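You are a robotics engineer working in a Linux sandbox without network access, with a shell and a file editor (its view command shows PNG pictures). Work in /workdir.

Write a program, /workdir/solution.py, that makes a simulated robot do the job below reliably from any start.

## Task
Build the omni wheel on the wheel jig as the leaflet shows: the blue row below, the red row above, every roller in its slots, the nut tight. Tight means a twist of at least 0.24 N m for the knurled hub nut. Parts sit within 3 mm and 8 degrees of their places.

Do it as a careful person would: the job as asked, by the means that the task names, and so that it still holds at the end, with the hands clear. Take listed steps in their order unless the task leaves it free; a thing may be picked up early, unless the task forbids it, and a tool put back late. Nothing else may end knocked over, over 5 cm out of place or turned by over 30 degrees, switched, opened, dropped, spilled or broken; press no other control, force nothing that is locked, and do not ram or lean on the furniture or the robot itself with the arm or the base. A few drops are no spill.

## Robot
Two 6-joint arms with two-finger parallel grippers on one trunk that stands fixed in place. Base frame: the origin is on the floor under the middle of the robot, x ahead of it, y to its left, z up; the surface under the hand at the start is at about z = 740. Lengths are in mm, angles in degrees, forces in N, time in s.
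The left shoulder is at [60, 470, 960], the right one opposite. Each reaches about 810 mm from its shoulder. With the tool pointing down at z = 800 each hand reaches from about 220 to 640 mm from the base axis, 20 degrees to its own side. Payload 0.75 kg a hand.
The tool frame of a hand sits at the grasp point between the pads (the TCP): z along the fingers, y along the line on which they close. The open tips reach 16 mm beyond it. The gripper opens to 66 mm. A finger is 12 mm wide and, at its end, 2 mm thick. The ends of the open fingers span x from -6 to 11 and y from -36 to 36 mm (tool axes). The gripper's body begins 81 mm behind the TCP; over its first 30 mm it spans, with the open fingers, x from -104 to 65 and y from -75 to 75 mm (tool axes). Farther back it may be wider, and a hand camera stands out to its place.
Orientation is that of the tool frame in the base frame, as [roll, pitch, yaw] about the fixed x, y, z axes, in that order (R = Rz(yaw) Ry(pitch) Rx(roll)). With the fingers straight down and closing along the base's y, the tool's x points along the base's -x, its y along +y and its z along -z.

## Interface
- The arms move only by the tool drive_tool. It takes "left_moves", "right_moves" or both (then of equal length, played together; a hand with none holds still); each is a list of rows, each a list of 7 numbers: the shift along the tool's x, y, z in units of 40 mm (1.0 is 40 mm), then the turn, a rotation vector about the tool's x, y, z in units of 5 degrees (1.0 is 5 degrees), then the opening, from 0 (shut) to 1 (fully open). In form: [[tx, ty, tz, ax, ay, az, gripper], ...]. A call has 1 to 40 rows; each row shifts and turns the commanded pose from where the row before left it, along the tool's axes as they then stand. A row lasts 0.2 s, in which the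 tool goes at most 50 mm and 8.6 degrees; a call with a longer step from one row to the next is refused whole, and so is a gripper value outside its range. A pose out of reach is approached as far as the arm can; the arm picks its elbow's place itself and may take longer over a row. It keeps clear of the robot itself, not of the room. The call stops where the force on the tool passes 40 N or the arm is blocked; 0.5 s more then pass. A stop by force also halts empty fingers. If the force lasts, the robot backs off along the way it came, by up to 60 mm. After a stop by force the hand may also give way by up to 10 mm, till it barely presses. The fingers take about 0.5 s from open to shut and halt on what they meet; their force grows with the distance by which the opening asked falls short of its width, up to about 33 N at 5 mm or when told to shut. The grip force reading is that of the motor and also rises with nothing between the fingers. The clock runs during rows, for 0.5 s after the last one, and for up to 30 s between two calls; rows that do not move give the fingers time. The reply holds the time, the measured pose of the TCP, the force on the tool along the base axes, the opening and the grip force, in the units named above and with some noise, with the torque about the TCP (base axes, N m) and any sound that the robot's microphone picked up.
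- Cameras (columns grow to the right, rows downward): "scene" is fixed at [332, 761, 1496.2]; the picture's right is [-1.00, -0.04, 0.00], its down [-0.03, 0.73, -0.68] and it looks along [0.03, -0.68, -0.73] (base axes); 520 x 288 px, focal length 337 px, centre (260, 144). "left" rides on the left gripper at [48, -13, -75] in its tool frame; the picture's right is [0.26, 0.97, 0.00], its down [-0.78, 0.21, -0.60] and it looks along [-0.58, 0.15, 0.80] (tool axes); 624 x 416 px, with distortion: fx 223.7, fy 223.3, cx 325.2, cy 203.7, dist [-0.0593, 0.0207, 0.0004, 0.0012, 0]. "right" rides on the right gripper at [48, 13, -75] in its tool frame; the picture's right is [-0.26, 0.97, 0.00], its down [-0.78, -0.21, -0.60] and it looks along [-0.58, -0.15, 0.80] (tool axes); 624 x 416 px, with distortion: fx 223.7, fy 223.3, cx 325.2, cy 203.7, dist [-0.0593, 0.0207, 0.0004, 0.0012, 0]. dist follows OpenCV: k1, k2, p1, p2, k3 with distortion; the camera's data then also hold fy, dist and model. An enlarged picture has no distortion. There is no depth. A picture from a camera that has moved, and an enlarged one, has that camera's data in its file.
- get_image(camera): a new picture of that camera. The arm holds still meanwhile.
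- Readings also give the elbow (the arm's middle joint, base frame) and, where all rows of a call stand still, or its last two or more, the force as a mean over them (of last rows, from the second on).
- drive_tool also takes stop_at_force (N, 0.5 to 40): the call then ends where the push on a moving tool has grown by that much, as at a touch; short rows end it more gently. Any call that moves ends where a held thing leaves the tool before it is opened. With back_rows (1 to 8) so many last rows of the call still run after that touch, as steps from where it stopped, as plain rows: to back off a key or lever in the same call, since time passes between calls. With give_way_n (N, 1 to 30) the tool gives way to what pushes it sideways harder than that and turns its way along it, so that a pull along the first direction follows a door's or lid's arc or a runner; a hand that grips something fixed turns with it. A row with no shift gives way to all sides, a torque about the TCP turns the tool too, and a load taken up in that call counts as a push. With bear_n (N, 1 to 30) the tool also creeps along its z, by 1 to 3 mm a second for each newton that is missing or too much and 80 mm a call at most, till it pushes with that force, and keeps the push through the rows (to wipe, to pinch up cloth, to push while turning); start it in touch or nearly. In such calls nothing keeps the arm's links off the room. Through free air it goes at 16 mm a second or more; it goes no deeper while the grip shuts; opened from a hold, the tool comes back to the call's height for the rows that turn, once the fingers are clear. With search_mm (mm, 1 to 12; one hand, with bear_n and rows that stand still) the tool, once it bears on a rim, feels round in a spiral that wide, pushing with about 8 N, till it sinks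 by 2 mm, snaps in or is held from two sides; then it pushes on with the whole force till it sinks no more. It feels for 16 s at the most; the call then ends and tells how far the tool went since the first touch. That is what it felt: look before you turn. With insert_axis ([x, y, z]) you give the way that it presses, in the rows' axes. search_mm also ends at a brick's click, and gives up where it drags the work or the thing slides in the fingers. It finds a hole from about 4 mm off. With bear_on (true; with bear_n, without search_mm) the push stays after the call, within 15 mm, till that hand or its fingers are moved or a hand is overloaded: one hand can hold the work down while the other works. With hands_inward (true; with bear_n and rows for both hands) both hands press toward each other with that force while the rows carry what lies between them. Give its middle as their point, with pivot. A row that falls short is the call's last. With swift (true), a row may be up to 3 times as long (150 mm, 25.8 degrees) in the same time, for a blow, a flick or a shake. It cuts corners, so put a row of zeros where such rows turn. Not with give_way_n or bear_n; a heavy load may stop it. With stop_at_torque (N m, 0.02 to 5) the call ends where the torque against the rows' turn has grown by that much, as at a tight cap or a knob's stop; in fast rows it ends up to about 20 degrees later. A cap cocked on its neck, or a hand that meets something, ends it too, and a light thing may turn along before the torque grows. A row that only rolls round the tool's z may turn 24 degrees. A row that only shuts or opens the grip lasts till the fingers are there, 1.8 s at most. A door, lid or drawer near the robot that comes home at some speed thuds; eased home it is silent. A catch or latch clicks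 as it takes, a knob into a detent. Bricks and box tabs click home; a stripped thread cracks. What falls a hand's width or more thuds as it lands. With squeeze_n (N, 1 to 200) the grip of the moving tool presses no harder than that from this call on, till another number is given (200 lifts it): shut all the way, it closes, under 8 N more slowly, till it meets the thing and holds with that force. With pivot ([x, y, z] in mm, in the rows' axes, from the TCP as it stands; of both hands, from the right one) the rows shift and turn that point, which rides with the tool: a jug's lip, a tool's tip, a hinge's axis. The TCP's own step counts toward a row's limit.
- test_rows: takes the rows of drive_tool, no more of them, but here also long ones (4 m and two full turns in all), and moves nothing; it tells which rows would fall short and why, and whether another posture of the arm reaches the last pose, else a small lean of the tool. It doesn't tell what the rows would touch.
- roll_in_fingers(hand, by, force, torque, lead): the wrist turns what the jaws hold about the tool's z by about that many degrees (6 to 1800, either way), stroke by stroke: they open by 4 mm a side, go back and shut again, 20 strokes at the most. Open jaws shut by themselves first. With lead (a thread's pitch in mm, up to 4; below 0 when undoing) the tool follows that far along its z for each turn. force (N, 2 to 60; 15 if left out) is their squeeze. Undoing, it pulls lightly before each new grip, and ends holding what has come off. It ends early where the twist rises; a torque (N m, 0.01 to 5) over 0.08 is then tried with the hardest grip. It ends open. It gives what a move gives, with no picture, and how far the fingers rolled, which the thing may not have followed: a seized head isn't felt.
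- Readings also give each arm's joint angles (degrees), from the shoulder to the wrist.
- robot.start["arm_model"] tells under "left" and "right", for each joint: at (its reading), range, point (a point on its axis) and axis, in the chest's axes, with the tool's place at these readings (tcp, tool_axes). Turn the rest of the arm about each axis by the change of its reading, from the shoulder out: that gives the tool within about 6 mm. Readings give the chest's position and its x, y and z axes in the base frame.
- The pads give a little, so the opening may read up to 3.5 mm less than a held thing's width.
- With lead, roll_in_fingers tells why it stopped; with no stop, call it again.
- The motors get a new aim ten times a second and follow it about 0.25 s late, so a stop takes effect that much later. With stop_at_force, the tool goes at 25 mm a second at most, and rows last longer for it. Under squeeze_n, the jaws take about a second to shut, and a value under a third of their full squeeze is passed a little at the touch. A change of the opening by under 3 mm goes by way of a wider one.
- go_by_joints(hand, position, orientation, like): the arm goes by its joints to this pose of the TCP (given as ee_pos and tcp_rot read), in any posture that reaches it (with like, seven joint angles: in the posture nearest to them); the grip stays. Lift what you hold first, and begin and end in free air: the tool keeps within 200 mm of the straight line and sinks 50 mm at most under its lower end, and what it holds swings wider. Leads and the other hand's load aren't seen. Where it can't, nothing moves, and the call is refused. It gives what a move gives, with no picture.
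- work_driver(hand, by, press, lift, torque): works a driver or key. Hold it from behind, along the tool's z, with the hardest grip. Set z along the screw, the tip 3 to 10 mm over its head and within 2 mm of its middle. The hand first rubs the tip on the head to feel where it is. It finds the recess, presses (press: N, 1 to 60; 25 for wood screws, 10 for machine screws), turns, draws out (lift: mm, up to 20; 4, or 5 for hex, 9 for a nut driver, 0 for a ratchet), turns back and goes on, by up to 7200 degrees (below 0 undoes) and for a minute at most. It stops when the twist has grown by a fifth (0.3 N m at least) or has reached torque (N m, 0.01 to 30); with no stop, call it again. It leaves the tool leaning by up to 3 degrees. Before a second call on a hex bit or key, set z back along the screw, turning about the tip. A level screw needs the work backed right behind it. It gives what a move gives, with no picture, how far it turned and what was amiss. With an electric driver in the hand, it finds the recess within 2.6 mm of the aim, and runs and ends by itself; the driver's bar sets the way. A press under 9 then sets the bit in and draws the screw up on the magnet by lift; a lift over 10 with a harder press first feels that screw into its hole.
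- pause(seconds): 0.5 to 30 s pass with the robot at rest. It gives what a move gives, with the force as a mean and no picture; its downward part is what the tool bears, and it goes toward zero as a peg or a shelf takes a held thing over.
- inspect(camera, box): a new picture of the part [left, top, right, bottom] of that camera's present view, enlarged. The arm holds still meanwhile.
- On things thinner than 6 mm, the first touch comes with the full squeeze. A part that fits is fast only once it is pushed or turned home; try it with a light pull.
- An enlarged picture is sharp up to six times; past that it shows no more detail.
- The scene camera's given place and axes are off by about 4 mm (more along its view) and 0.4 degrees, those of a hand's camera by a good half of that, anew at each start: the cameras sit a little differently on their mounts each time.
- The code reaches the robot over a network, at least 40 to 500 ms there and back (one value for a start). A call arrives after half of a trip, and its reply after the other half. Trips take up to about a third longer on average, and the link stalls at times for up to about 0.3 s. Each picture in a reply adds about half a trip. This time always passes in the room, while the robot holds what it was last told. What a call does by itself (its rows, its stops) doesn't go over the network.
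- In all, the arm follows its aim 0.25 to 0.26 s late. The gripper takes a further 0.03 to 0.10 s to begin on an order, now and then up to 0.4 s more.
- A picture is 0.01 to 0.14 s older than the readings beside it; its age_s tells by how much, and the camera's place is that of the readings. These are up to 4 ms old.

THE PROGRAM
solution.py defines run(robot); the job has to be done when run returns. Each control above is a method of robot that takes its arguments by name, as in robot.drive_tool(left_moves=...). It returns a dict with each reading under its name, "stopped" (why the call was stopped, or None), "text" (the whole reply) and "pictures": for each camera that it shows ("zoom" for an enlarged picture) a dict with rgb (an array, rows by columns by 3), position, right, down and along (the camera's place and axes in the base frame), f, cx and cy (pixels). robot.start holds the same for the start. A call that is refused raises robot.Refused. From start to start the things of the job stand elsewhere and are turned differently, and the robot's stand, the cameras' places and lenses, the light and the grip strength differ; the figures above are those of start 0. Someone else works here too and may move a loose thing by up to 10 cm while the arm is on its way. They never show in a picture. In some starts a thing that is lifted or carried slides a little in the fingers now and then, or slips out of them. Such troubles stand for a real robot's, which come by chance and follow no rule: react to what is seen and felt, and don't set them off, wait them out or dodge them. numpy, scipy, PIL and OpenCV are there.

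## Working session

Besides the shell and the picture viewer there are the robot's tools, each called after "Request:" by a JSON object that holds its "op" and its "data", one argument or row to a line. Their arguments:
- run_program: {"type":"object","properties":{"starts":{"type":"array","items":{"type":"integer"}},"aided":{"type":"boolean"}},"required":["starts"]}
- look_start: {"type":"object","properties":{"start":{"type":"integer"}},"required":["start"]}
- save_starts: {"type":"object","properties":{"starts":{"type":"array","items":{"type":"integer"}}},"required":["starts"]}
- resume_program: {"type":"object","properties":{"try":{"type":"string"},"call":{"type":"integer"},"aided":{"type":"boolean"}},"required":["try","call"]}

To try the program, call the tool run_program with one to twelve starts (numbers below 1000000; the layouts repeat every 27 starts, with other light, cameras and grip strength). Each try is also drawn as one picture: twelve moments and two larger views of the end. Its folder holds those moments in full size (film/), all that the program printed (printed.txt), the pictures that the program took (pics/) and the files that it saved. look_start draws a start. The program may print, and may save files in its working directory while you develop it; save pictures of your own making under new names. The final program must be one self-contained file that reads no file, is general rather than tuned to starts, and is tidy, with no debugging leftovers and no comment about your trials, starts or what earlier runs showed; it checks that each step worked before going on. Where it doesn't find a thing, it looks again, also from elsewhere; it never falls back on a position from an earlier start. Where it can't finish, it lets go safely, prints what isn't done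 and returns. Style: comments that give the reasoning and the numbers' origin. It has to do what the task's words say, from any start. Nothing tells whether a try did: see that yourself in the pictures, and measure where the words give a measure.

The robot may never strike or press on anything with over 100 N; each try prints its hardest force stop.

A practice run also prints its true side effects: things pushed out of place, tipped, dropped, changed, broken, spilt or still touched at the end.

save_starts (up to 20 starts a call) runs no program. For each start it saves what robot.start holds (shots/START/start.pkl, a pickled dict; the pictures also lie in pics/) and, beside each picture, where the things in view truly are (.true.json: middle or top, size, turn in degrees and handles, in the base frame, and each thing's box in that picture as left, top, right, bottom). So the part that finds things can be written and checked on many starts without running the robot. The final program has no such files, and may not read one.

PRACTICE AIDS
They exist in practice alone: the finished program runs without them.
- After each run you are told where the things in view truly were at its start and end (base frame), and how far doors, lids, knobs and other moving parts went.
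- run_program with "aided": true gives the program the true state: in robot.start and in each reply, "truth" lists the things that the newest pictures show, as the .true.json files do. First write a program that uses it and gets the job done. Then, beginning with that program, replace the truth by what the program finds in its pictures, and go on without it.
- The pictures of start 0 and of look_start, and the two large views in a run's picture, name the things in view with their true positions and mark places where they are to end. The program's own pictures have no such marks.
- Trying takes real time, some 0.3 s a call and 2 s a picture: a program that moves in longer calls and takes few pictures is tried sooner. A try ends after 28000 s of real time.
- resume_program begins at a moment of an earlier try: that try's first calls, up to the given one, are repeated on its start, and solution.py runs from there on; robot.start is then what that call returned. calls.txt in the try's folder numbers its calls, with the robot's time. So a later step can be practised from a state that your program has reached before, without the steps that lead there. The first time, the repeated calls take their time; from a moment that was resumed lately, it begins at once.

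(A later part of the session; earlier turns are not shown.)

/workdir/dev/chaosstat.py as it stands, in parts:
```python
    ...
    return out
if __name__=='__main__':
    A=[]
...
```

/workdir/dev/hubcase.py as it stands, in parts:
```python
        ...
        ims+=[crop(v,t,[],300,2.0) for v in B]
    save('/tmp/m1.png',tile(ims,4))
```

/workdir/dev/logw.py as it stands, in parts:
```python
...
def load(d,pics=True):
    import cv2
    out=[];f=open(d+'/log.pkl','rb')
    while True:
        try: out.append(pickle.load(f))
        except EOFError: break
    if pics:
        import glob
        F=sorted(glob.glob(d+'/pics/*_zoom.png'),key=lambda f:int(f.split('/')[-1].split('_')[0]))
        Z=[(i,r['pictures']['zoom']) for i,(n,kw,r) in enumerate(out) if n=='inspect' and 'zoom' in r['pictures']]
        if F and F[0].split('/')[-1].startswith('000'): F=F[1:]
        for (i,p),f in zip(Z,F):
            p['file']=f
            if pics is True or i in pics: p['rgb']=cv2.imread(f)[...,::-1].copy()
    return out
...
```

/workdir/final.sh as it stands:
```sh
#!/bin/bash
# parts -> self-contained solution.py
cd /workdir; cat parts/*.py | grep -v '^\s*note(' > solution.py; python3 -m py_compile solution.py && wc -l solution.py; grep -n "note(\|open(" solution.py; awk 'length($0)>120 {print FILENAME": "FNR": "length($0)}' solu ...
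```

```bash
cd /workdir && sed -n 1,200p parts/4_vision.py; rm -rf dev/parts_v7; cp -r parts dev/parts_v7; ./final.sh; python3 -m pyflakes solution.py 2>/dev/null; grep -n -i "start [0-9]\|trial run\|earlier\|debug\|practice\|truth" solution.py
```

```text
# -------------------------------------------------------------------- seeing
# A thing is found by laying its shape's outline on the pictures' edges. Some of its edges always
# lack contrast, so a true fit agrees to between 0.4 and 0.85, a black roller among black things
# or behind the fingers to half of that, and an outline on the bare table to less than 0.1.
CLEAR, GOOD, FAIR, FAINT, TRACE = 0.45, 0.4, 0.25, 0.2, 0.12
FAR_FIT, CLOSE_FIT = (3, 2, 1.5), (3, 2, 1.2, 0.8)      # how far a fit's rounds look for edges: down to a pixel or two
BENCH = (240, 760, -520, 660)       # the part of the table that the hands can reach: x from and to, y from and to
# The likely sizes of an arm's errors, in degrees and mm, after the task's figures.
ERROR_SIZE = np.array([2, 2, 2, 3, 3, 3, 2, 2, 2, 0.25, 0.25, 0.25, 0.5, 0.5, 0.5, 0.4, 0.4, 0.01])


def sample(image, pixels, outside=0):
    """The image between its pixels."""
    flat = np.ascontiguousarray(pixels, np.float32).reshape(-1, 2)
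    padded = np.resize(flat, (len(flat) // 1000 + 1, 1000, 2))     # remap takes no longer sides than 32767
    values = cv2.remap(image, padded, None, cv2.INTER_LINEAR, borderValue=(outside,) * 4)
    return values.reshape(padded.size // 2, -1)[:len(flat)].reshape(pixels.shape[:-1] + image.shape[2:])


class View:
    """An enlarged (so undistorted) picture of a hand camera, with the posture that it was taken in."""

    def __init__(self, arm, picture):
        self.arm, self.rgb, self.f = arm, picture["rgb"], picture["f"]
        self.centre = np.array([picture["cx"], picture["cy"]]) - 0.5
        self.q = arm.joints(camera_pose(picture) @ inv(arm.mount), False)
        self.update()
        # The pixels that the hand's own fingers leave free.
        self.free = np.zeros(self.rgb.shape[:2], np.uint8)
        self.free[3:-3, 3:-3] = 1
        self.fields = {}
        for side, first in itertools.product((-1, 1), (0, 1)):
            corners = self.pixels(apply(self.tool, finger(side, arm.width, FINGER[first:first + 2])))
            outline = cv2.convexHull(corners.round().astype(np.int32))
            cv2.fillConvexPoly(self.free, outline, 0)
            cv2.polylines(self.free, [outline], True, 0, int(self.f / 40) + 2)

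    def update(self):
        """Follow a change in the arm's calibration."""
        self.tool, self.pose = self.arm.frames(self.q)[-1], self.arm.camera(self.q)
        self.eye = self.pose[:3, 3]

    def pixels(self, points):
        local = (points - self.eye) @ self.pose[:3, :3]
        return local[..., :2] / np.maximum(local[..., 2:], 1) * self.f + self.centre

    def edges_at(self, points, level):
        """The edges' directions as vectors of twice their angle, in the picture halved `level` times.

        Clear edges reach length 1.
        """
        if level not in self.fields:
            tones = np.sqrt(self.rgb.astype(np.float32))        # the root brings out edges between dark things
            for _ in range(level):
                tones = cv2.pyrDown(tones)
            tones = cv2.GaussianBlur(tones, (0, 0), 0.6)
            dx, dy = [cv2.Sobel(tones, -1, *order, scale=0.25) for order in ((1, 0), (0, 1))]
            xx, yy, xy = [cv2.transform(product, np.ones((1, 3))) for product in (dx * dx, dy * dy, dx * dy)]
            field = np.dstack([xx - yy, 2 * xy]) / (xx + yy + 0.5)[..., None]       # the 0.5 mutes the grain
            self.fields[level] = (field * 127 + 128.5).astype(np.uint8)
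        return (sample(self.fields[level], self.pixels(points) / 2 ** level, 128) - np.float32(128)) / 127

    def from_above(self, grid):
        """The picture as if seen from straight above on a level grid, and where it shows that grid."""
        pixels = self.pixels(grid)
        steep = norm(grid[..., :2] - self.eye[:2], axis=-1) < 1.5 * (self.eye[2] - grid[..., 2])
        return sample(self.rgb, pixels), (sample(self.free, pixels) > 0) & steep


def level_grid(area, z, step):
    x, y = np.meshgrid(np.arange(area[0], area[1], step), np.arange(area[2], area[3], step))
    return np.dstack([x, y, np.full(x.shape, z)]).astype(np.float32)


def shared_features(views):
    """The features of the table that show in two views: the views' numbers, and the rays in their cameras' frames."""
    grid, sift, found = level_grid(BENCH, TABLE + 10, 1.25), cv2.SIFT_create(500, contrastThreshold=0.02), []
    for number, view in enumerate(views):
        image, shown = view.from_above(grid)
        spots, marks = sift.detectAndCompute(image[..., 1].copy(), cv2.erode(shown.astype(np.uint8), np.ones((13, 13))))
        if len(spots) > 2:
            places = sample(grid, np.array([spot.pt for spot in spots]))
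            found.append((number, places, marks, np.array([spot.angle for spot in spots])))
    pairs, rays = [], []
    for (i, here, marks, angles), (j, there, others, turns) in itertools.combinations(found, 2):
        apart = np.sqrt(np.maximum((marks ** 2).sum(1)[:, None] + (others ** 2).sum(1) - 2 * marks @ others.T, 0))
        # Errors of up to 6 degrees put two views of one feature less than 90 mm and 25 degrees apart.
        apart[norm(here[:, None] - there, axis=2) > 90] = 400
        apart[np.cos(np.radians(angles[:, None] - turns)) < 0.9] = 400
        for a, (b, second) in enumerate(np.argsort(apart, axis=1)[:, :2]):
            if apart[a, b] < min(230, 0.7 * apart[a, second]):
                pairs.append((i, j))
                rays.append((apply(inv(views[i].pose), here[a]), apply(inv(views[j].pose), there[b])))
    return np.array(pairs, int).reshape(-1, 2), np.reshape(rays, (-1, 2, 3))


def calibrate_roughly(arms, views):
    """Fit the arms' errors so that the features of the table fall together in all the wide views."""
    wide = [view for view in views if view.f < 300]
    pairs, rays = shared_features(wide)

    def adopt(errors):
        for arm, own in zip(arms, errors.reshape(2, -1)):
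            arm.errors = own * ERROR_SIZE
        for view in views:
            view.update()

    def misses(errors):
        adopt(errors)
        poses = np.array([view.pose for view in wide])[pairs]
        slopes = np.einsum("nkij,nkj->nki", poses[..., :3, :3], rays)
        slopes /= slopes[..., 2:]
        places = poses[..., :3, 3] + slopes * (TABLE + 10 - poses[..., 2:3, 3])
        miss, parallax = places[:, 0] - places[:, 1], slopes[:, 0] - slopes[:, 1]
        # A feature may lie some 10 mm above or below the grid, which shifts it along the parallax.
        along = (miss * unit(parallax)).sum(1) / np.hypot(1, 10 * norm(parallax, axis=1))
        return np.c_[along, np.cross(miss, unit(parallax))[:, 2]]

    errors = np.zeros(2 * len(ERROR_SIZE))
    for scale in (20, 10, 6, 4, 3, 2, 1.5, 1.2, 1, 1):      # pairs that miss by more mm than this lose their weight
        miss = misses(errors)
        slope = np.array([(misses(errors + 0.01 * one) - miss).ravel() / 0.01 for one in np.eye(len(errors))])
        weight = np.repeat(1 / (scale ** 2 + (miss ** 2).sum(1)), 2) / 3
        matrix = slope * weight @ slope.T + np.eye(len(errors))
        errors -= np.linalg.solve(matrix, slope * weight @ miss.ravel() + errors)
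    adopt(errors)


class Thing:
    """A part or a fixture, with its pose as last seen."""

    def __init__(self, name, pose):
        self.name, self.shape, self.pose = name, SHAPES[name], pose
        self.mounted, self.score = False, 0
        self.expect(20, 3, 10)

    def expect(self, across, upward, tilt, pose=None):
        """Tell the next fit how far the thing may be from this pose: in mm, mm and degrees."""
        self.expected = self.pose = self.pose if pose is None else pose
        axis = self.pose[:3, 0 if self.name == "roller" else 2]
        self.firmness = np.diag(np.array([across, across, upward, tilt, tilt, 10.0]) ** -2)
        if self.name in ("roller", "washer", "nut"):
            self.firmness[3:, 3:] += 10 * np.outer(axis, axis)      # no picture shows a round part's spin

    @property
    def middle(self):
        return apply(self.pose, self.shape.middle)

    def gap(self, points):
        return self.shape.gap(apply(inv(self.pose), points))


def visible_edges(thing, view, others, count):
    """The thing's edge points and normals (base frame) that neither the fingers nor other things hide."""
    points, normals = thing.shape.outline(apply(inv(thing.pose), view.eye), count)
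    points, normals = apply(thing.pose, points), normals @ thing.pose[:3, :3].T
    shown = sample(view.free, view.pixels(points)) > 0
    sight = unit(thing.middle - view.eye)
    for other in others:
        beside = norm(np.cross(other.middle - view.eye, sight))
        if other is not thing and beside < other.shape.radius + thing.shape.radius:
            for inset in (0, 2):      # an edge that barely peeps out would be confused with that of the other thing
                local = apply(inv(other.pose), np.r_[[view.eye], points - inset * normals])
                shown &= other.shape.hit(local[0], local[1:] - local[0]) > 0.985
    return points[shown], normals[shown]


def measure(thing, view, others, reach):
    """Find the picture's edges within `reach` mm of the thing's.

    Gives the thing's points (its own frame) and, for each, the plane through the lens and the
    edge that was found (camera frame), with the size of a pixel there.
    """
    points, normals = visible_edges(thing, view, others, 240)
    pixel = norm(thing.middle - view.eye) / view.f
    if len(points) < 12:
        return None
    step = max(pixel / 2, reach / 12)
    offsets = np.arange(-int(reach / step) - 5, int(reach / step) + 6) * step
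    along = unit(np.cross(normals, points - view.eye))
    lines = points[:, None] + offsets[:, None] * normals[:, None]
    tones = sum(sample(view.rgb, view.pixels(lines + k * step * along[:, None])).astype(np.float32) for k in (-2, 0, 2))
    tones = np.sqrt(cv2.blur(tones, (3, 1)))
    strength = norm(tones[:, 2:] - tones[:, :-2], axis=2)
    # Of the peaks along each line take a strong and near one; a parabola places it between the samples.
    left, middle, right = strength[:, :-2], strength[:, 1:-1], strength[:, 2:]
    worth = np.sqrt(middle) * (middle > np.maximum(left, right)) * np.exp(-(offsets[2:-2] / offsets[-1]) ** 2)
    best = np.arange(len(points)), worth.argmax(1)
    left, middle, right = left[best], middle[best], right[best]
    offset = offsets[2:-2][best[1]] + step * (right - left) / np.maximum(4 * middle - 2 * left - 2 * right, 1e-6)
    planes = unit(np.cross(points + offset[:, None] * normals - view.eye, along))
    found = (worth[best] > 0) & (middle > 0.5)
    return apply(inv(thing.pose), points[found]), planes[found] @ view.pose[:3, :3], pixel


def camera_slopes(view):
    """How the camera of a view moves with each of its arm's errors."""
    arm, errors, steps = view.arm, view.arm.errors, []
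2083 solution.py
```

Request:
{"op": "run_program", "data": {
  "starts": [20,21,22,23,24,25,26,30,32,35]
}}

```text
start 20: the program ran to its end; ended at 3155 s after 1518 calls; force stops 0; side effects: none; picture: runs/032_start20/film.png
truly, at the start (base frame, mm): hexagon hub middle [350.0, 233.0, 776.0], turned -79.0 degrees; blue slotted disc middle [376.0, 339.0, 758.0], turned -80.0 degrees; blue cover disc middle [318.0, 532.0, 748.0], turned 9.0 degrees; rubber roller middle [558.0, -134.0, 751.0], turned 79.0 degrees; rubber roller middle [318.0, -161.0, 751.0], turned 168.0 degrees; rubber roller middle [463.0, 203.0, 767.0], turned 81.0 degrees; rubber roller middle [408.0, 224.0, 751.0], turned -87.0 degrees; rubber roller middle [561.0, 115.0, 751.0], turned -67.0 degrees; rubber roller middle [560.0, 243.0, 761.0], turned -52.0 degrees; red slotted disc middle [501.0, 343.0, 758.0], turned -69.0 degrees; red cover disc middle [536.0, 531.0, 751.0], turned 70.0 degrees; rubber roller middle [312.0, -62.0, 751.0], turned 154.0 degrees; rubber roller middle [359.0, 26.0, 751.0], turned 81.0 degrees; rubber roller middle [433.0, -140.0, 751.0], turned -115.0 degrees; rubber roller middle [481.0, 152.0, 761.0], turned 169.0 degrees; rubber roller middle [456.0, 3.0, 759.0], turned -164.0 degrees
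truly, at the end (base frame, mm): hexagon hub middle [510.0, 195.0, 804.0], turned 148.0 degrees; blue slotted disc middle [510.0, 195.0, 783.0], turned -33.0 degrees; blue cover disc middle [510.0, 195.0, 795.0], turned -153.0 degrees; rubber roller middle [530.0, 228.0, 810.0], turned -123.0 degrees; rubber roller middle [489.0, 162.0, 810.0], turned -123.0 degrees; rubber roller middle [542.0, 174.0, 785.0], turned 148.0 degrees; rubber roller middle [475.0, 178.0, 785.0], turned -153.0 degrees; rubber roller middle [511.0, 234.0, 785.0], turned -92.0 degrees; rubber roller middle [509.0, 157.0, 785.0], turned 87.0 degrees; red slotted disc middle [510.0, 195.0, 808.0], turned -3.0 degrees; red cover disc middle [510.0, 195.0, 820.0], turned -123.0 degrees; rubber roller middle [492.0, 231.0, 810.0], turned 117.0 degrees; rubber roller middle [478.0, 217.0, 785.0], turned -32.0 degrees; rubber roller middle [528.0, 161.0, 810.0], turned -63.0 degrees; rubber roller middle [544.0, 214.0, 785.0], turned 27.0 degrees; rubber roller middle [471.0, 198.0, 810.0], turned 178.0 degrees
Looking again: the roller is not where it was.
Looking again: the roller is not where it was.
The wheel is built; the nut took a twist of 0.36 N m.

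start 21: the program ran to its end; ended at 3238 s after 1579 calls; force stops 0; side effects: none; picture: runs/032_start21/film.png
truly, at the start (base frame, mm): hexagon hub middle [297.0, 260.0, 776.0], turned -127.0 degrees; blue slotted disc middle [403.0, 287.0, 758.0], turned -84.0 degrees; blue cover disc middle [341.0, 481.0, 748.0], turned 176.0 degrees; rubber roller middle [535.0, -205.0, 751.0], turned -65.0 degrees; rubber roller middle [619.0, 61.0, 751.0], turned -77.0 degrees; rubber roller middle [462.0, -75.0, 759.0], turned 99.0 degrees; rubber roller middle [601.0, 128.0, 751.0], turned 126.0 degrees; rubber roller middle [315.0, -18.0, 751.0], turned 82.0 degrees; rubber roller middle [304.0, -112.0, 751.0], turned -172.0 degrees; red slotted disc middle [529.0, 283.0, 758.0], turned -73.0 degrees; red cover disc middle [582.0, 447.0, 754.0], turned 88.0 degrees; rubber roller middle [445.0, -138.0, 759.0], turned -22.0 degrees; rubber roller middle [379.0, -181.0, 751.0], turned -79.0 degrees; rubber roller middle [440.0, -194.0, 751.0], turned -12.0 degrees; rubber roller middle [301.0, 120.0, 751.0], turned -143.0 degrees; rubber roller middle [353.0, 33.0, 751.0], turned -8.0 degrees
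truly, at the end (base frame, mm): hexagon hub middle [510.0, 145.0, 804.0], turned 87.0 degrees; blue slotted disc middle [510.0, 145.0, 783.0], turned -94.0 degrees; blue cover disc middle [510.0, 145.0, 795.0], turned 26.0 degrees; rubber roller middle [548.0, 141.0, 810.0], turned 176.0 degrees; rubber roller middle [533.0, 177.0, 810.0], turned -124.0 degrees; rubber roller middle [543.0, 124.0, 785.0], turned -35.0 degrees; rubber roller middle [471.0, 149.0, 810.0], turned 176.0 degrees; red slotted disc middle [510.0, 145.0, 808.0], turned -64.0 degrees; red cover disc middle [510.0, 145.0, 820.0], turned -64.0 degrees; rubber roller middle [526.0, 110.0, 810.0], turned 116.0 degrees; rubber roller middle [494.0, 180.0, 810.0], turned -64.0 degrees; rubber roller middle [488.0, 113.0, 810.0], turned -124.0 degrees; rubber roller middle [479.0, 168.0, 785.0], turned -34.0 degrees; rubber roller middle [475.0, 129.0, 785.0], turned -154.0 degrees; rubber roller middle [507.0, 107.0, 785.0], turned 86.0 degrees; brass hub washer middle [510.0, 145.0, 830.0], turned 85.0 degrees
Looking again: the right arm fell short.
The wheel is built; the nut took a twist of 0.42 N m.

start 22: the program ran to its end; ended at 2957 s after 1386 calls; force stops 0; side effects: none; picture: runs/032_start22/film.png
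truly, at the start (base frame, mm): hexagon hub middle [286.0, -58.0, 776.0], turned 14.0 degrees; blue slotted disc middle [396.0, 278.0, 758.0], turned -74.0 degrees; blue cover disc middle [319.0, 457.0, 751.0], turned 94.0 degrees; rubber roller middle [424.0, -216.0, 751.0], turned -102.0 degrees; rubber roller middle [627.0, 91.0, 751.0], turned 174.0 degrees; rubber roller middle [629.0, -74.0, 751.0], turned 114.0 degrees; rubber roller middle [547.0, -206.0, 751.0], turned -117.0 degrees; rubber roller middle [431.0, 168.0, 751.0], turned 165.0 degrees; rubber roller middle [442.0, 75.0, 751.0], turned -149.0 degrees; red slotted disc middle [521.0, 296.0, 758.0], turned -63.0 degrees; red cover disc middle [492.0, 481.0, 754.0], turned -92.0 degrees; rubber roller middle [375.0, 149.0, 751.0], turned -7.0 degrees; rubber roller middle [685.0, -163.0, 751.0], turned -8.0 degrees; rubber roller middle [516.0, 4.0, 759.0], turned 126.0 degrees; rubber roller middle [361.0, -52.0, 751.0], turned -37.0 degrees; rubber roller middle [309.0, 61.0, 751.0], turned 39.0 degrees
truly, at the end (base frame, mm): hexagon hub middle [510.0, 145.0, 804.0], turned 87.0 degrees; blue slotted disc middle [510.0, 145.0, 783.0], turned -154.0 degrees; blue cover disc middle [510.0, 145.0, 795.0], turned -154.0 degrees; rubber roller middle [489.0, 112.0, 810.0], turned -124.0 degrees; rubber roller middle [513.0, 184.0, 785.0], turned 86.0 degrees; rubber roller middle [549.0, 141.0, 810.0], turned -4.0 degrees; rubber roller middle [493.0, 180.0, 810.0], turned 116.0 degrees; rubber roller middle [477.0, 166.0, 785.0], turned 146.0 degrees; rubber roller middle [475.0, 128.0, 785.0], turned -154.0 degrees; red slotted disc middle [510.0, 145.0, 808.0], turned 56.0 degrees; red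 cover disc middle [510.0, 145.0, 820.0], turned 176.0 degrees; rubber roller middle [543.0, 124.0, 785.0], turned 146.0 degrees; rubber roller middle [531.0, 177.0, 810.0], turned 56.0 degrees; rubber roller middle [471.0, 147.0, 810.0], turned -4.0 degrees; rubber roller middle [507.0, 106.0, 785.0], turned -94.0 degrees; rubber roller middle [526.0, 109.0, 810.0], turned 116.0 degrees
Looking again: the roller is not in its seat.
The wheel is built; the nut took a twist of 0.45 N m.

start 23: the program ran to its end; ended at 2863 s after 1433 calls; force stops 0; side effects: none; picture: runs/032_start23/film.png
truly, at the start (base frame, mm): hexagon hub middle [344.0, 103.0, 776.0], turned 100.0 degrees; blue slotted disc middle [368.0, 262.0, 758.0], turned -88.0 degrees; blue cover disc middle [350.0, 411.0, 757.0], turned -153.0 degrees; rubber roller middle [351.0, 37.0, 751.0], turned 20.0 degrees; rubber roller middle [391.0, 24.0, 751.0], turned -146.0 degrees; rubber roller middle [267.0, 54.0, 751.0], turned 97.0 degrees; rubber roller middle [462.0, 30.0, 751.0], turned -96.0 degrees; rubber roller middle [270.0, -165.0, 751.0], turned 17.0 degrees; red slotted disc middle [494.0, 250.0, 758.0], turned -77.0 degrees; red cover disc middle [563.0, 399.0, 754.0], turned -152.0 degrees; rubber roller middle [513.0, -140.0, 759.0], turned 63.0 degrees; rubber roller middle [275.0, 202.0, 751.0], turned 141.0 degrees; rubber roller middle [635.0, -216.0, 751.0], turned -12.0 degrees; rubber roller middle [557.0, 134.0, 751.0], turned 162.0 degrees; rubber roller middle [552.0, -257.0, 751.0], turned -86.0 degrees; rubber roller middle [559.0, 0.0, 751.0], turned 58.0 degrees
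truly, at the end (base frame, mm): hexagon hub middle [460.0, 95.0, 804.0], turned 88.0 degrees; blue slotted disc middle [460.0, 95.0, 783.0], turned -154.0 degrees; blue cover disc middle [460.0, 95.0, 795.0], turned -94.0 degrees; rubber roller middle [462.0, 134.0, 785.0], turned 86.0 degrees; rubber roller middle [494.0, 113.0, 785.0], turned 26.0 degrees; rubber roller middle [426.0, 78.0, 785.0], turned -154.0 degrees; rubber roller middle [420.0, 96.0, 810.0], turned 178.0 degrees; rubber roller middle [439.0, 62.0, 810.0], turned 58.0 degrees; red slotted disc middle [460.0, 95.0, 808.0], turned 58.0 degrees; red cover disc middle [460.0, 95.0, 820.0], turned 58.0 degrees; rubber roller middle [498.0, 93.0, 810.0], turned -2.0 degrees; rubber roller middle [428.0, 117.0, 785.0], turned 146.0 degrees; rubber roller middle [477.0, 60.0, 810.0], turned -62.0 degrees; rubber roller middle [480.0, 128.0, 810.0], turned -122.0 degrees; rubber roller middle [441.0, 129.0, 810.0], turned -62.0 degrees; brass hub washer middle [460.0, 95.0, 830.0], turned -114.0 degrees
truly, parts that move: white mailer left wall top turns from 90 (shut) to 0 (open) degrees: 0 at the start, 0 to 0 on the way, 0 at the end; white mailer left outer wall turns from 90 (shut) to 0 (open) degrees: 0 at the start, 0 to 0 on the way, 0 at the end; white mailer left inner wall turns from 90 (shut) to 0 (open) degrees: 0 at the start, 0 to 0 on the way, 0 at the end; white mailer left lid wing turns from 90 (shut) to 0 (open) degrees: 0 at the start, 0 to 0 on the way, 0 at the end
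Looking again: the roller is not where it was.
Looking again: the washer is not where it was.
The wheel is built; the nut took a twist of 0.36 N m.

start 24: the program ran to its end; ended at 2513 s after 1422 calls; force stops 0; side effects: none; picture: runs/032_start24/film.png
truly, at the start (base frame, mm): hexagon hub middle [314.0, 154.0, 776.0], turned -13.0 degrees; blue slotted disc middle [419.0, 229.0, 758.0], turned -82.0 degrees; blue cover disc middle [399.0, 430.0, 748.0], turned 85.0 degrees; rubber roller middle [394.0, -202.0, 759.0], turned 25.0 degrees; rubber roller middle [395.0, 136.0, 751.0], turned 13.0 degrees; rubber roller middle [445.0, 58.0, 754.0], turned -108.0 degrees; rubber roller middle [556.0, -218.0, 751.0], turned -128.0 degrees; rubber roller middle [617.0, 118.0, 751.0], turned 102.0 degrees; rubber roller middle [291.0, 75.0, 751.0], turned 99.0 degrees; red slotted disc middle [545.0, 228.0, 758.0], turned -71.0 degrees; red cover disc middle [593.0, 393.0, 754.0], turned -104.0 degrees; rubber roller middle [612.0, -247.0, 751.0], turned -44.0 degrees; rubber roller middle [292.0, -60.0, 751.0], turned -1.0 degrees; rubber roller middle [384.0, -154.0, 759.0], turned 68.0 degrees; rubber roller middle [572.0, 75.0, 755.0], turned 94.0 degrees; rubber roller middle [576.0, -33.0, 751.0], turned 19.0 degrees
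truly, at the end (base frame, mm): hexagon hub middle [510.0, 95.0, 804.0], turned 87.0 degrees; blue slotted disc middle [510.0, 95.0, 783.0], turned 147.0 degrees; blue cover disc middle [510.0, 95.0, 795.0], turned -33.0 degrees; rubber roller middle [489.0, 62.0, 810.0], turned 56.0 degrees; rubber roller middle [544.0, 114.0, 785.0], turned -153.0 degrees; rubber roller middle [476.0, 76.0, 785.0], turned -153.0 degrees; rubber roller middle [527.0, 60.0, 810.0], turned -64.0 degrees; rubber roller middle [542.0, 74.0, 785.0], turned 147.0 degrees; rubber roller middle [512.0, 134.0, 785.0], turned -93.0 degrees; red slotted disc middle [510.0, 95.0, 808.0], turned -4.0 degrees; red cover disc middle [510.0, 95.0, 820.0], turned -123.0 degrees; rubber roller middle [471.0, 97.0, 810.0], turned -4.0 degrees; rubber roller middle [477.0, 116.0, 785.0], turned -33.0 degrees; rubber roller middle [493.0, 130.0, 810.0], turned 116.0 degrees; rubber roller middle [508.0, 56.0, 785.0], turned 87.0 degrees; rubber roller middle [532.0, 127.0, 810.0], turned -124.0 degrees
Looking again: the roller is not where it was.
The wheel is built; the nut took a twist of 0.41 N m.

start 25: the program ran to its end; ended at 3067 s after 1510 calls; force stops 0; side effects: none; picture: runs/032_start25/film.png
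truly, at the start (base frame, mm): hexagon hub middle [378.0, 192.0, 776.0], turned -134.0 degrees; blue slotted disc middle [425.0, 305.0, 758.0], turned -89.0 degrees; blue cover disc middle [397.0, 474.0, 754.0], turned 61.0 degrees; rubber roller middle [422.0, -62.0, 759.0], turned -6.0 degrees; rubber roller middle [295.0, 280.0, 751.0], turned -17.0 degrees; rubber roller middle [670.0, -203.0, 751.0], turned -58.0 degrees; rubber roller middle [594.0, -127.0, 759.0], turned -138.0 degrees; rubber roller middle [585.0, -65.0, 759.0], turned -161.0 degrees; rubber roller middle [563.0, 48.0, 751.0], turned 105.0 degrees; red slotted disc middle [550.0, 290.0, 758.0], turned -78.0 degrees; red cover disc middle [626.0, 458.0, 751.0], turned 27.0 degrees; rubber roller middle [339.0, 61.0, 751.0], turned 59.0 degrees; rubber roller middle [476.0, -216.0, 751.0], turned -81.0 degrees; rubber roller middle [558.0, 156.0, 761.0], turned -113.0 degrees; rubber roller middle [379.0, -214.0, 751.0], turned -20.0 degrees; rubber roller middle [374.0, -71.0, 751.0], turned -138.0 degrees
truly, at the end (base frame, mm): hexagon hub middle [510.0, 145.0, 804.0], turned -153.0 degrees; blue slotted disc middle [510.0, 145.0, 783.0], turned -152.0 degrees; blue cover disc middle [510.0, 145.0, 795.0], turned -93.0 degrees; rubber roller middle [543.0, 125.0, 785.0], turned 148.0 degrees; rubber roller middle [476.0, 126.0, 785.0], turned -152.0 degrees; rubber roller middle [530.0, 178.0, 810.0], turned 57.0 degrees; rubber roller middle [489.0, 113.0, 810.0], turned 57.0 degrees; rubber roller middle [528.0, 111.0, 810.0], turned -63.0 degrees; red slotted disc middle [510.0, 145.0, 808.0], turned 177.0 degrees; red cover disc middle [510.0, 145.0, 820.0], turned 57.0 degrees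; rubber roller middle [511.0, 184.0, 785.0], turned 88.0 degrees; rubber roller middle [494.0, 180.0, 810.0], turned 117.0 degrees; rubber roller middle [477.0, 166.0, 785.0], turned 148.0 degrees; rubber roller middle [471.0, 147.0, 810.0], turned 177.0 degrees; rubber roller middle [549.0, 142.0, 810.0], turned 177.0 degrees; rubber roller middle [509.0, 106.0, 785.0], turned 88.0 degrees
Looking again: the roller is not in its seat.
Looking again: stopped in row 6 (left hand): the held thing left the tool; the commanded pose is now the measured one.
The wheel is built; the nut took a twist of 0.37 N m.

start 26: the program ran to its end; ended at 2927 s after 1520 calls; force stops 0; side effects: none; picture: runs/032_start26/film.png
truly, at the start (base frame, mm): hexagon hub middle [304.0, 119.0, 776.0], turned 151.0 degrees; blue slotted disc middle [411.0, 202.0, 758.0], turned -89.0 degrees; blue cover disc middle [382.0, 363.0, 755.0], turned -52.0 degrees; rubber roller middle [622.0, -36.0, 751.0], turned -111.0 degrees; rubber roller middle [292.0, -257.0, 751.0], turned 19.0 degrees; rubber roller middle [531.0, -43.0, 751.0], turned -83.0 degrees; rubber roller middle [458.0, -216.0, 759.0], turned -32.0 degrees; rubber roller middle [536.0, -173.0, 759.0], turned -66.0 degrees; rubber roller middle [403.0, -11.0, 751.0], turned 134.0 degrees; red slotted disc middle [536.0, 186.0, 758.0], turned -78.0 degrees; red cover disc middle [579.0, 361.0, 755.0], turned 112.0 degrees; rubber roller middle [354.0, -106.0, 751.0], turned -132.0 degrees; rubber roller middle [284.0, -132.0, 751.0], turned -9.0 degrees; rubber roller middle [636.0, -130.0, 751.0], turned -173.0 degrees; rubber roller middle [602.0, 48.0, 751.0], turned -145.0 degrees; rubber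 roller middle [304.0, 27.0, 751.0], turned -151.0 degrees
truly, at the end (base frame, mm): hexagon hub middle [510.0, 45.0, 804.0], turned -93.0 degrees; blue slotted disc middle [510.0, 45.0, 783.0], turned -33.0 degrees; blue cover disc middle [510.0, 45.0, 795.0], turned 87.0 degrees; rubber roller middle [531.0, 77.0, 810.0], turned 57.0 degrees; rubber roller middle [491.0, 79.0, 810.0], turned 117.0 degrees; rubber roller middle [548.0, 44.0, 810.0], turned -3.0 degrees; rubber roller middle [471.0, 47.0, 810.0], turned -3.0 degrees; rubber roller middle [489.0, 13.0, 810.0], turned 57.0 degrees; rubber roller middle [507.0, 7.0, 785.0], turned -93.0 degrees; red slotted disc middle [510.0, 45.0, 808.0], turned -3.0 degrees; red cover disc middle [510.0, 45.0, 820.0], turned -3.0 degrees; rubber roller middle [475.0, 28.0, 785.0], turned 28.0 degrees; rubber roller middle [527.0, 10.0, 810.0], turned 117.0 degrees; rubber roller middle [477.0, 65.0, 785.0], turned 147.0 degrees; rubber roller middle [511.0, 84.0, 785.0], turned -93.0 degrees; brass hub washer middle [510.0, 45.0, 830.0], turned 147.0 degrees
Looking again: the roller is not where it was.
Looking again: the roller is not in its seat.
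The wheel is built; the nut took a twist of 0.42 N m.

start 30: the program ran to its end; ended at 2527 s after 1326 calls; force stops 0; side effects: none; picture: runs/032_start30/film.png
truly, at the start (base frame, mm): hexagon hub middle [359.0, -133.0, 776.0], turned -74.0 degrees; blue slotted disc middle [436.0, 205.0, 758.0], turned -88.0 degrees; blue cover disc middle [331.0, 323.0, 748.0], turned -11.0 degrees; rubber roller middle [492.0, 7.0, 761.0], turned 180.0 degrees; rubber roller middle [640.0, -249.0, 751.0], turned -162.0 degrees; rubber roller middle [600.0, 102.0, 751.0], turned 64.0 degrees; rubber roller middle [450.0, -295.0, 751.0], turned -143.0 degrees; rubber roller middle [543.0, -5.0, 761.0], turned -144.0 degrees; rubber roller middle [362.0, -229.0, 751.0], turned 124.0 degrees; red slotted disc middle [561.0, 191.0, 758.0], turned -77.0 degrees; red cover disc middle [502.0, 381.0, 751.0], turned 157.0 degrees; rubber roller middle [609.0, -107.0, 751.0], turned -65.0 degrees; rubber roller middle [585.0, -305.0, 751.0], turned -139.0 degrees; rubber roller middle [611.0, -53.0, 751.0], turned -166.0 degrees; rubber roller middle [412.0, -203.0, 759.0], turned 134.0 degrees; rubber roller middle [324.0, -17.0, 751.0], turned 160.0 degrees
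truly, at the end (base frame, mm): hexagon hub middle [510.0, 45.0, 804.0], turned -33.0 degrees; blue slotted disc middle [510.0, 45.0, 783.0], turned -34.0 degrees; blue cover disc middle [510.0, 45.0, 795.0], turned -154.0 degrees; rubber roller middle [512.0, 84.0, 785.0], turned -94.0 degrees; rubber roller middle [489.0, 12.0, 810.0], turned -123.0 degrees; rubber roller middle [492.0, 79.0, 810.0], turned 117.0 degrees; rubber roller middle [471.0, 46.0, 810.0], turned 177.0 degrees; rubber roller middle [476.0, 27.0, 785.0], turned -154.0 degrees; rubber roller middle [532.0, 77.0, 810.0], turned -123.0 degrees; red slotted disc middle [510.0, 45.0, 808.0], turned -63.0 degrees; red cover disc middle [510.0, 45.0, 820.0], turned -3.0 degrees; rubber roller middle [528.0, 10.0, 810.0], turned -63.0 degrees; rubber roller middle [508.0, 7.0, 785.0], turned 86.0 degrees; rubber roller middle [549.0, 42.0, 810.0], turned -3.0 degrees; rubber roller middle [477.0, 66.0, 785.0], turned -34.0 degrees; brass hub washer middle [510.0, 45.0, 830.0], turned -54.0 degrees
The wheel is built; the nut took a twist of 0.39 N m.

start 32: the program ran to its end; ended at 2446 s after 1327 calls; force stops 0; side effects: none; picture: runs/032_start32/film.png
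truly, at the start (base frame, mm): hexagon hub middle [297.0, 145.0, 776.0], turned 3.0 degrees; blue slotted disc middle [423.0, 87.0, 758.0], turned -80.0 degrees; blue cover disc middle [345.0, 268.0, 748.0], turned -49.0 degrees; rubber roller middle [551.0, -71.0, 761.0], turned 103.0 degrees; rubber roller middle [386.0, -25.0, 751.0], turned -46.0 degrees; rubber roller middle [529.0, -123.0, 751.0], turned -5.0 degrees; rubber roller middle [337.0, -141.0, 751.0], turned 163.0 degrees; rubber roller middle [416.0, -383.0, 751.0], turned -109.0 degrees; rubber roller middle [638.0, -336.0, 751.0], turned 128.0 degrees; red slotted disc middle [549.0, 91.0, 758.0], turned -69.0 degrees; red cover disc middle [583.0, 276.0, 751.0], turned 75.0 degrees; rubber roller middle [538.0, -382.0, 751.0], turned -77.0 degrees; rubber roller middle [618.0, -114.0, 751.0], turned -169.0 degrees; rubber roller middle [277.0, -191.0, 751.0], turned -9.0 degrees; rubber roller middle [352.0, -202.0, 751.0], turned -107.0 degrees; rubber roller middle [406.0, -102.0, 751.0], turned -96.0 degrees
truly, at the end (base frame, mm): hexagon hub middle [510.0, -55.0, 804.0], turned -93.0 degrees; blue slotted disc middle [510.0, -55.0, 783.0], turned -153.0 degrees; blue cover disc middle [510.0, -55.0, 795.0], turned -153.0 degrees; rubber roller middle [511.0, -16.0, 785.0], turned -94.0 degrees; rubber roller middle [478.0, -33.0, 785.0], turned 147.0 degrees; rubber roller middle [494.0, -20.0, 810.0], turned 117.0 degrees; rubber roller middle [472.0, -53.0, 810.0], turned -3.0 degrees; rubber roller middle [529.0, -89.0, 810.0], turned 117.0 degrees; red slotted disc middle [510.0, -55.0, 808.0], turned -123.0 degrees; red cover disc middle [510.0, -55.0, 820.0], turned -3.0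 degrees; rubber roller middle [531.0, -22.0, 810.0], turned 57.0 degrees; rubber roller middle [549.0, -57.0, 810.0], turned 177.0 degrees; rubber roller middle [490.0, -88.0, 810.0], turned 57.0 degrees; rubber roller middle [509.0, -94.0, 785.0], turned 87.0 degrees; rubber roller middle [476.0, -74.0, 785.0], turned 27.0 degrees; brass hub washer middle [510.0, -54.0, 830.0], turned -67.0 degrees
Looking again: the roller is not where it was.
Looking again: the red cover has shifted in the fingers.
The wheel is built; the nut took a twist of 0.39 N m.

start 35: the program ran to its end; ended at 3432 s after 1666 calls; force stops 0; side effects: none; picture: runs/032_start35/film.png
truly, at the start (base frame, mm): hexagon hub middle [464.0, 41.0, 776.0], turned 164.0 degrees; blue slotted disc middle [483.0, 244.0, 758.0], turned -76.0 degrees; blue cover disc middle [407.0, 382.0, 754.0], turned 65.0 degrees; rubber roller middle [602.0, 67.0, 761.0], turned 14.0 degrees; rubber roller middle [586.0, -268.0, 751.0], turned -58.0 degrees; rubber roller middle [560.0, -174.0, 759.0], turned -106.0 degrees; rubber roller middle [383.0, 132.0, 751.0], turned 28.0 degrees; rubber roller middle [601.0, 121.0, 761.0], turned -165.0 degrees; rubber roller middle [470.0, -178.0, 761.0], turned 173.0 degrees; red slotted disc middle [608.0, 258.0, 758.0], turned -65.0 degrees; red cover disc middle [639.0, 423.0, 754.0], turned 111.0 degrees; rubber roller middle [414.0, -87.0, 751.0], turned -174.0 degrees; rubber roller middle [678.0, -168.0, 751.0], turned -128.0 degrees; rubber roller middle [464.0, 143.0, 751.0], turned -137.0 degrees; rubber roller middle [341.0, -211.0, 751.0], turned -180.0 degrees; rubber roller middle [470.0, -21.0, 759.0], turned 90.0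 degrees
truly, at the end (base frame, mm): hexagon hub middle [560.0, 96.0, 807.0], turned 95.0 degrees; blue slotted disc middle [562.0, 92.0, 787.0], turned 154.0 degrees; blue cover disc middle [561.0, 95.0, 799.0], turned 154.0 degrees; rubber roller middle [586.0, -268.0, 751.0], turned -58.0 degrees; rubber roller middle [560.0, -174.0, 759.0], turned -106.0 degrees; rubber roller middle [560.0, 131.0, 782.0], turned -148.0 degrees; rubber roller middle [562.0, 55.0, 797.0], turned 94.0 degrees; rubber roller middle [470.0, -178.0, 761.0], turned 173.0 degrees; red slotted disc middle [608.0, 258.0, 758.0], turned -65.0 degrees; red cover disc middle [639.0, 423.0, 754.0], turned 111.0 degrees; rubber roller middle [529.0, 72.0, 789.0], turned 73.0 degrees; rubber roller middle [678.0, -168.0, 751.0], turned -128.0 degrees; rubber roller middle [594.0, 115.0, 789.0], turned 38.0 degrees; rubber roller middle [341.0, -211.0, 751.0], turned -180.0 degrees; rubber roller middle [527.0, 110.0, 782.0], turned -25.0 degrees; rubber roller middle [528.0, -94.0, 759.0], turned -21.0 degrees
Looking again: the blue cover is not in its seat.
Looking again: the fingers missed the hub.
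Held up: no blue cover is to be seen.
Held up: no blue cover is to be seen.
Looking again: stopped in row 6 (left hand): the held thing left the tool; the commanded pose is now the measured one.
Held up: no blue cover is to be seen.
Not done: blue cover, red disc, roller, roller, roller, roller, roller, roller, red cover, washer, nut, tightening the nut.
```

View /workdir/runs/032_start35/film.png

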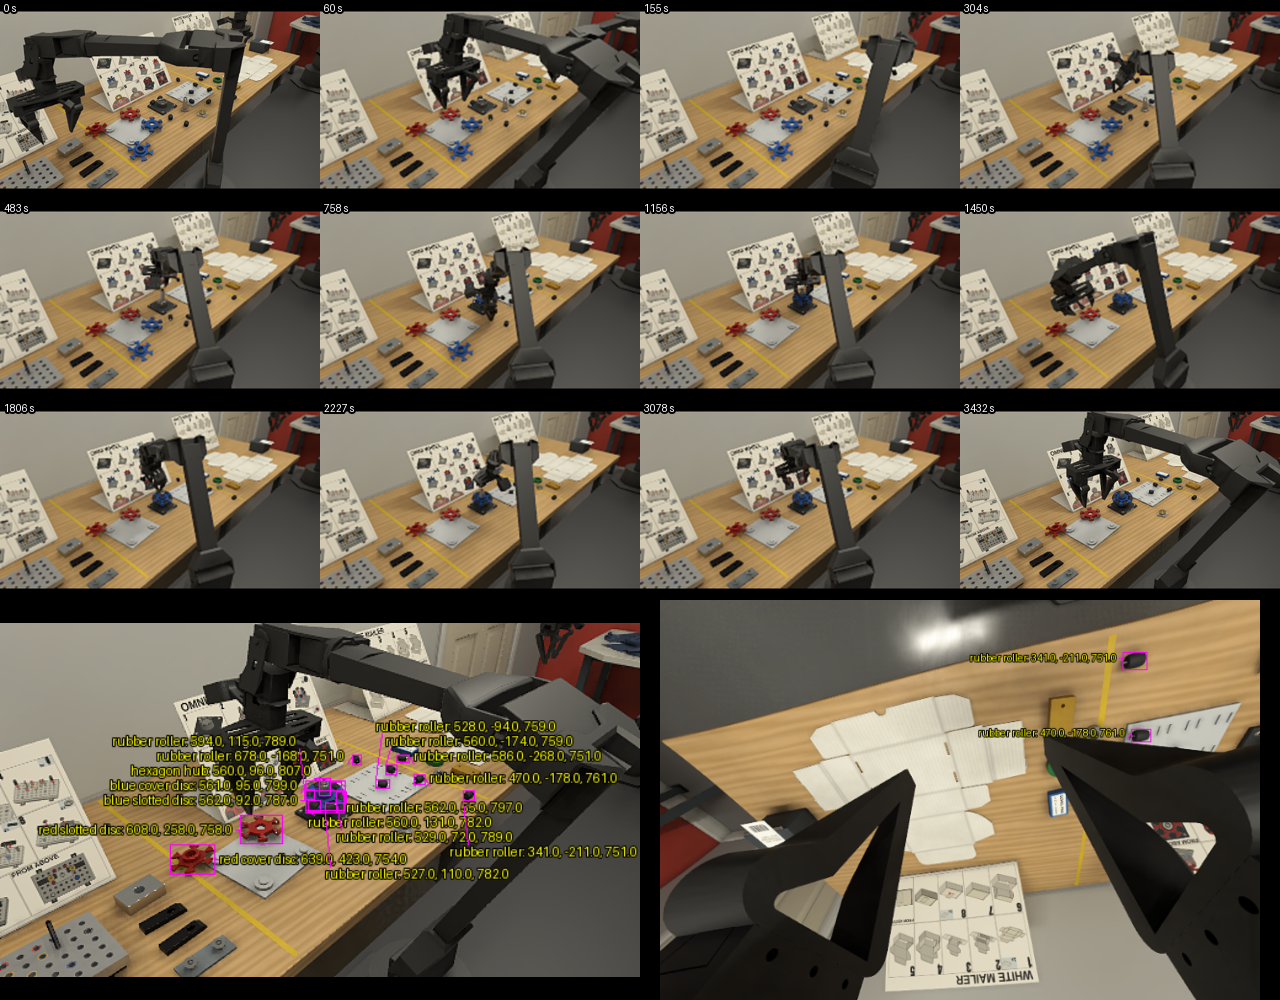

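```bash
cd /workdir; cp solution.py dev/final_v7.py; ls runs/032_start35 runs/032_start35/film; ls runs/032_start35/pics | wc -l; ls runs/032_start35/pics | tail -4; sed -n 600,612p runs/032_start35/calls.txt | cut -c1-250; cat runs/032_start35/pics/100_zoom.json | head -c 900
```

```text
runs/032_start35:
calls.txt
film
film.png
pics
printed.txt
solution.py

runs/032_start35/film:
00_0s.png
01_60s.png
02_155s.png
03_304s.png
04_483s.png
05_758s.png
06_1156s.png
07_1450s.png
08_1806s.png
09_2227s.png
10_3078s.png
11_3432s.png
860
995_zoom.json
995_zoom.png
996_zoom.json
996_zoom.png
600 1151.0 s drive_tool
601 1152.0 s drive_tool
602 1153.0 s drive_tool
603 1153.8 s drive_tool
604 1154.7 s drive_tool
605 1155.8 s drive_tool
606 1156.8 s drive_tool
607 1157.8 s drive_tool
608 1158.9 s drive_tool
609 1160.2 s drive_tool
610 1163.0 s drive_tool
611 1168.7 s drive_tool
612 1169.6 s go_by_joints
{"position": [422.2, 373.9, 993.1], "right": [0.5387, 0.7606, -0.3623], "down": [0.8396, -0.4495, 0.3047], "along": [0.0689, -0.4684, -0.8808], "f": 424.3, "cx": 339.4, "cy": 405.4, "age_s": 0.032}
```

```bash
cd /workdir && cat > dev/showf.py <<'E'
# showf.py cols scale run call... : pictures of a run without log
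import sys,glob,cv2,numpy as np
def picmap(run):
    d='/workdir/runs/'+run
    C=[l.split() for l in open(d+'/calls.txt')];I=[int(c[0]) for c in C if c[3]=='inspect']
    F=sorted(glob.glob(d+'/pics/*_zoom.png'),key=lambda f:int(f.split('/')[-1].split('_')[0]))
    return dict(zip(I,F)),C
if __name__=='__main__':
    cols,sc=int(sys.argv[1]),float(sys.argv[2]);M,C=picmap(sys.argv[3]);ims=[]
    for a in sys.argv[4:]:
        n,k=(a.split('x')+['1'])[:2]
        for i in [i for i in M if i>=int(n)][:int(k)]:
            im=cv2.resize(cv2.imread(M[i]),(int(624*sc),int(416*sc)),interpolation=cv2.INTER_AREA);cv2.putText(im,str(i),(4,18),0,.6,(0,255,0),2);ims.append(im)
    ims+=[ims[0]*0]*(-len(ims)%cols)
    cv2.imwrite('/tmp/m1.png',np.vstack([np.hstack(ims[i:i+cols]) for i in range(0,len(ims),cols)]))
E
awk '$1>=560 && $1<=800 {printf "%s%s ", ($4=="inspect"? $1":":""), substr($4,1,1)}' runs/032_start35/calls.txt; rm -f /tmp/m1.png; python3 dev/showf.py 4 0.62 032_start35 575x16
```

```text
d d g 563:i d g 566:i d g 569:i d g 572:i d 574:i d d d d d d d 582:i d g d 586:i d d d d d d d d d d d d d d d d d d d d d d d d d g 613:i d g 616:i d d g 620:i p d d g d d g 628:i d g 631:i d d g 635:i d g 638:i d g 641:i d g 644:i d g 647:i d d g 651:i d g 654:i d g 657:i d g 660:i d g 663:i d d g 667:i d g d g 672:i 673:i d g 676:i 677:i d g 680:i 681:i d g 684:i 685:i d g 688:i 689:i d g 692:i 693:i d g 696:i 697:i d g 700:i 701:i d g 704:i 705:i d g 708:i 709:i d g 712:i 713:i d d g d g 719:i 720:i d g 723:i 724:i d g 727:i 728:i d g 731:i 732:i d g 735:i 736:i d g 739:i 740:i d g 743:i 744:i d g 747:i 748:i d g 751:i 752:i d g 755:i 756:i d g 759:i 760:i d g d d d d d p d d g d g 774:i d g 777:i d d g 781:i d g 784:i d g 787:i d g d d d d d d d d d d d 
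```

View /tmp/m1.png

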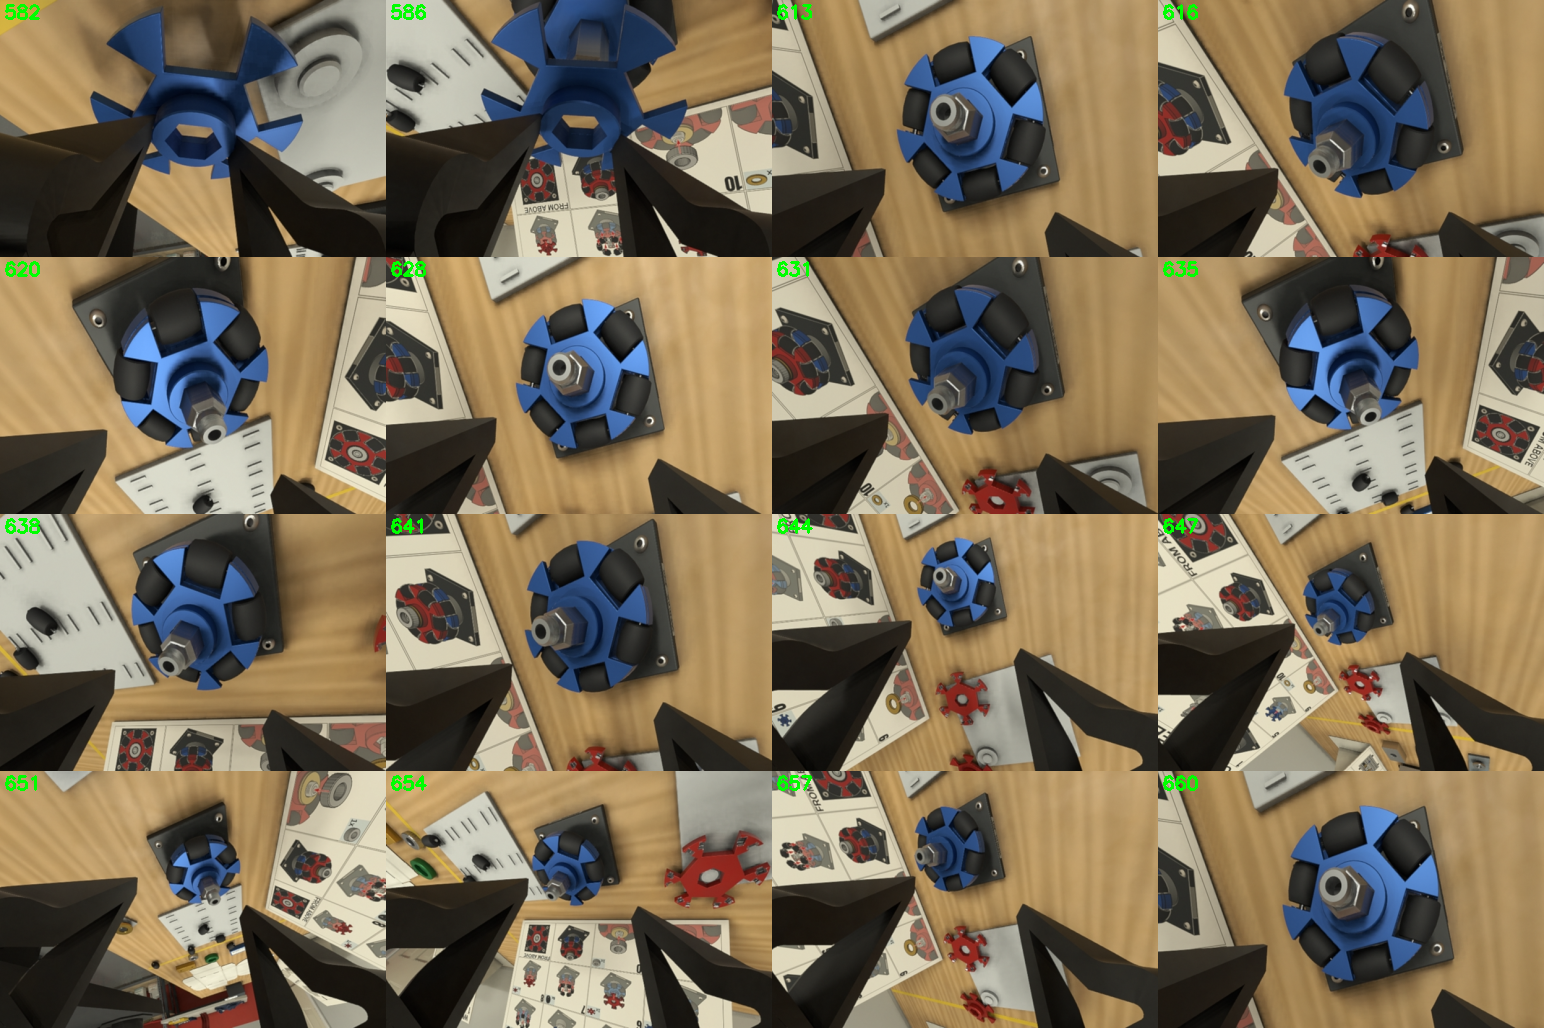

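Request:
{"op": "save_starts", "data": {
  "starts": [35]
}}

```text
shots/35: start.pkl, pics/000_scene.true.json, pics/000_right.true.json, pics/000_left.true.json
```

```bash
cd /workdir && head -12 runs/032_start35/calls.txt; ls runs/032_start35/pics | sort -n | head -12; awk '$1<=200 {printf "%s%s ", ($4=="inspect"? $1":":""), substr($4,1,1)}' runs/032_start35/calls.txt; echo;  awk '$1>=760 && $1<=900 {printf "%s%s ", ($4=="inspect"? $1":":""), substr($4,1,1)}' runs/032_start35/calls.txt
```

```text
1 1.4 s go_by_joints
2 4.5 s pause
3 4.7 s get_image
4 6.3 s go_by_joints
5 9.5 s pause
6 9.6 s get_image
7 15.3 s drive_tool
8 16.1 s go_by_joints
9 16.2 s inspect
10 16.4 s inspect
11 22.7 s drive_tool
12 23.5 s go_by_joints
000_left.json
000_left.png
000_right.json
000_right.png
000_scene.json
000_scene.png
003_left.json
003_left.png
007_right.json
007_right.png
011_zoom.json
011_zoom.png
g p g g p g d g 9:i 10:i d g 13:i 14:i d g 17:i 18:i d g 21:i 22:i d g 25:i 26:i d g 29:i 30:i d g 33:i 34:i d g 37:i 38:i d g 41:i 42:i d g 45:i 46:i d g 49:i 50:i d g 53:i 54:i d d g d g 60:i 61:i d g 64:i 65:i d g 68:i 69:i d g 72:i 73:i d g 76:i 77:i d g 80:i 81:i d d g 85:i 86:i d g 89:i 90:i d g 93:i 94:i d g 97:i 98:i d g 101:i 102:i d g 105:i 106:i d d g d g 112:i d g 115:i d g 118:i d g d g 123:i d g 126:i d d g 130:i d g 133:i d 135:i d d d d d d d d d 145:i d d g d 150:i d d d d d d d d d d d d d d d d d d d g 171:i d 173:i d d d d d d d d d 183:i d d d g d 189:i d d d d d d d d d d d 
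760:i d g d d d d d p d d g d g 774:i d g 777:i d d g 781:i d g 784:i d g 787:i d g d d d d d d d d d d d d d d d d d d d d d d d d d d d d d d d g 822:i d g 825:i d d g 829:i d g 832:i d g 835:i d g d d d d d d d d d d d d d d d d d d d d d d d d d d d d d d d d g 871:i d g 874:i d d g 878:i d g 881:i d g 884:i d g 887:i d g 890:i d d g 894:i d g 897:i d g 900:i 
```

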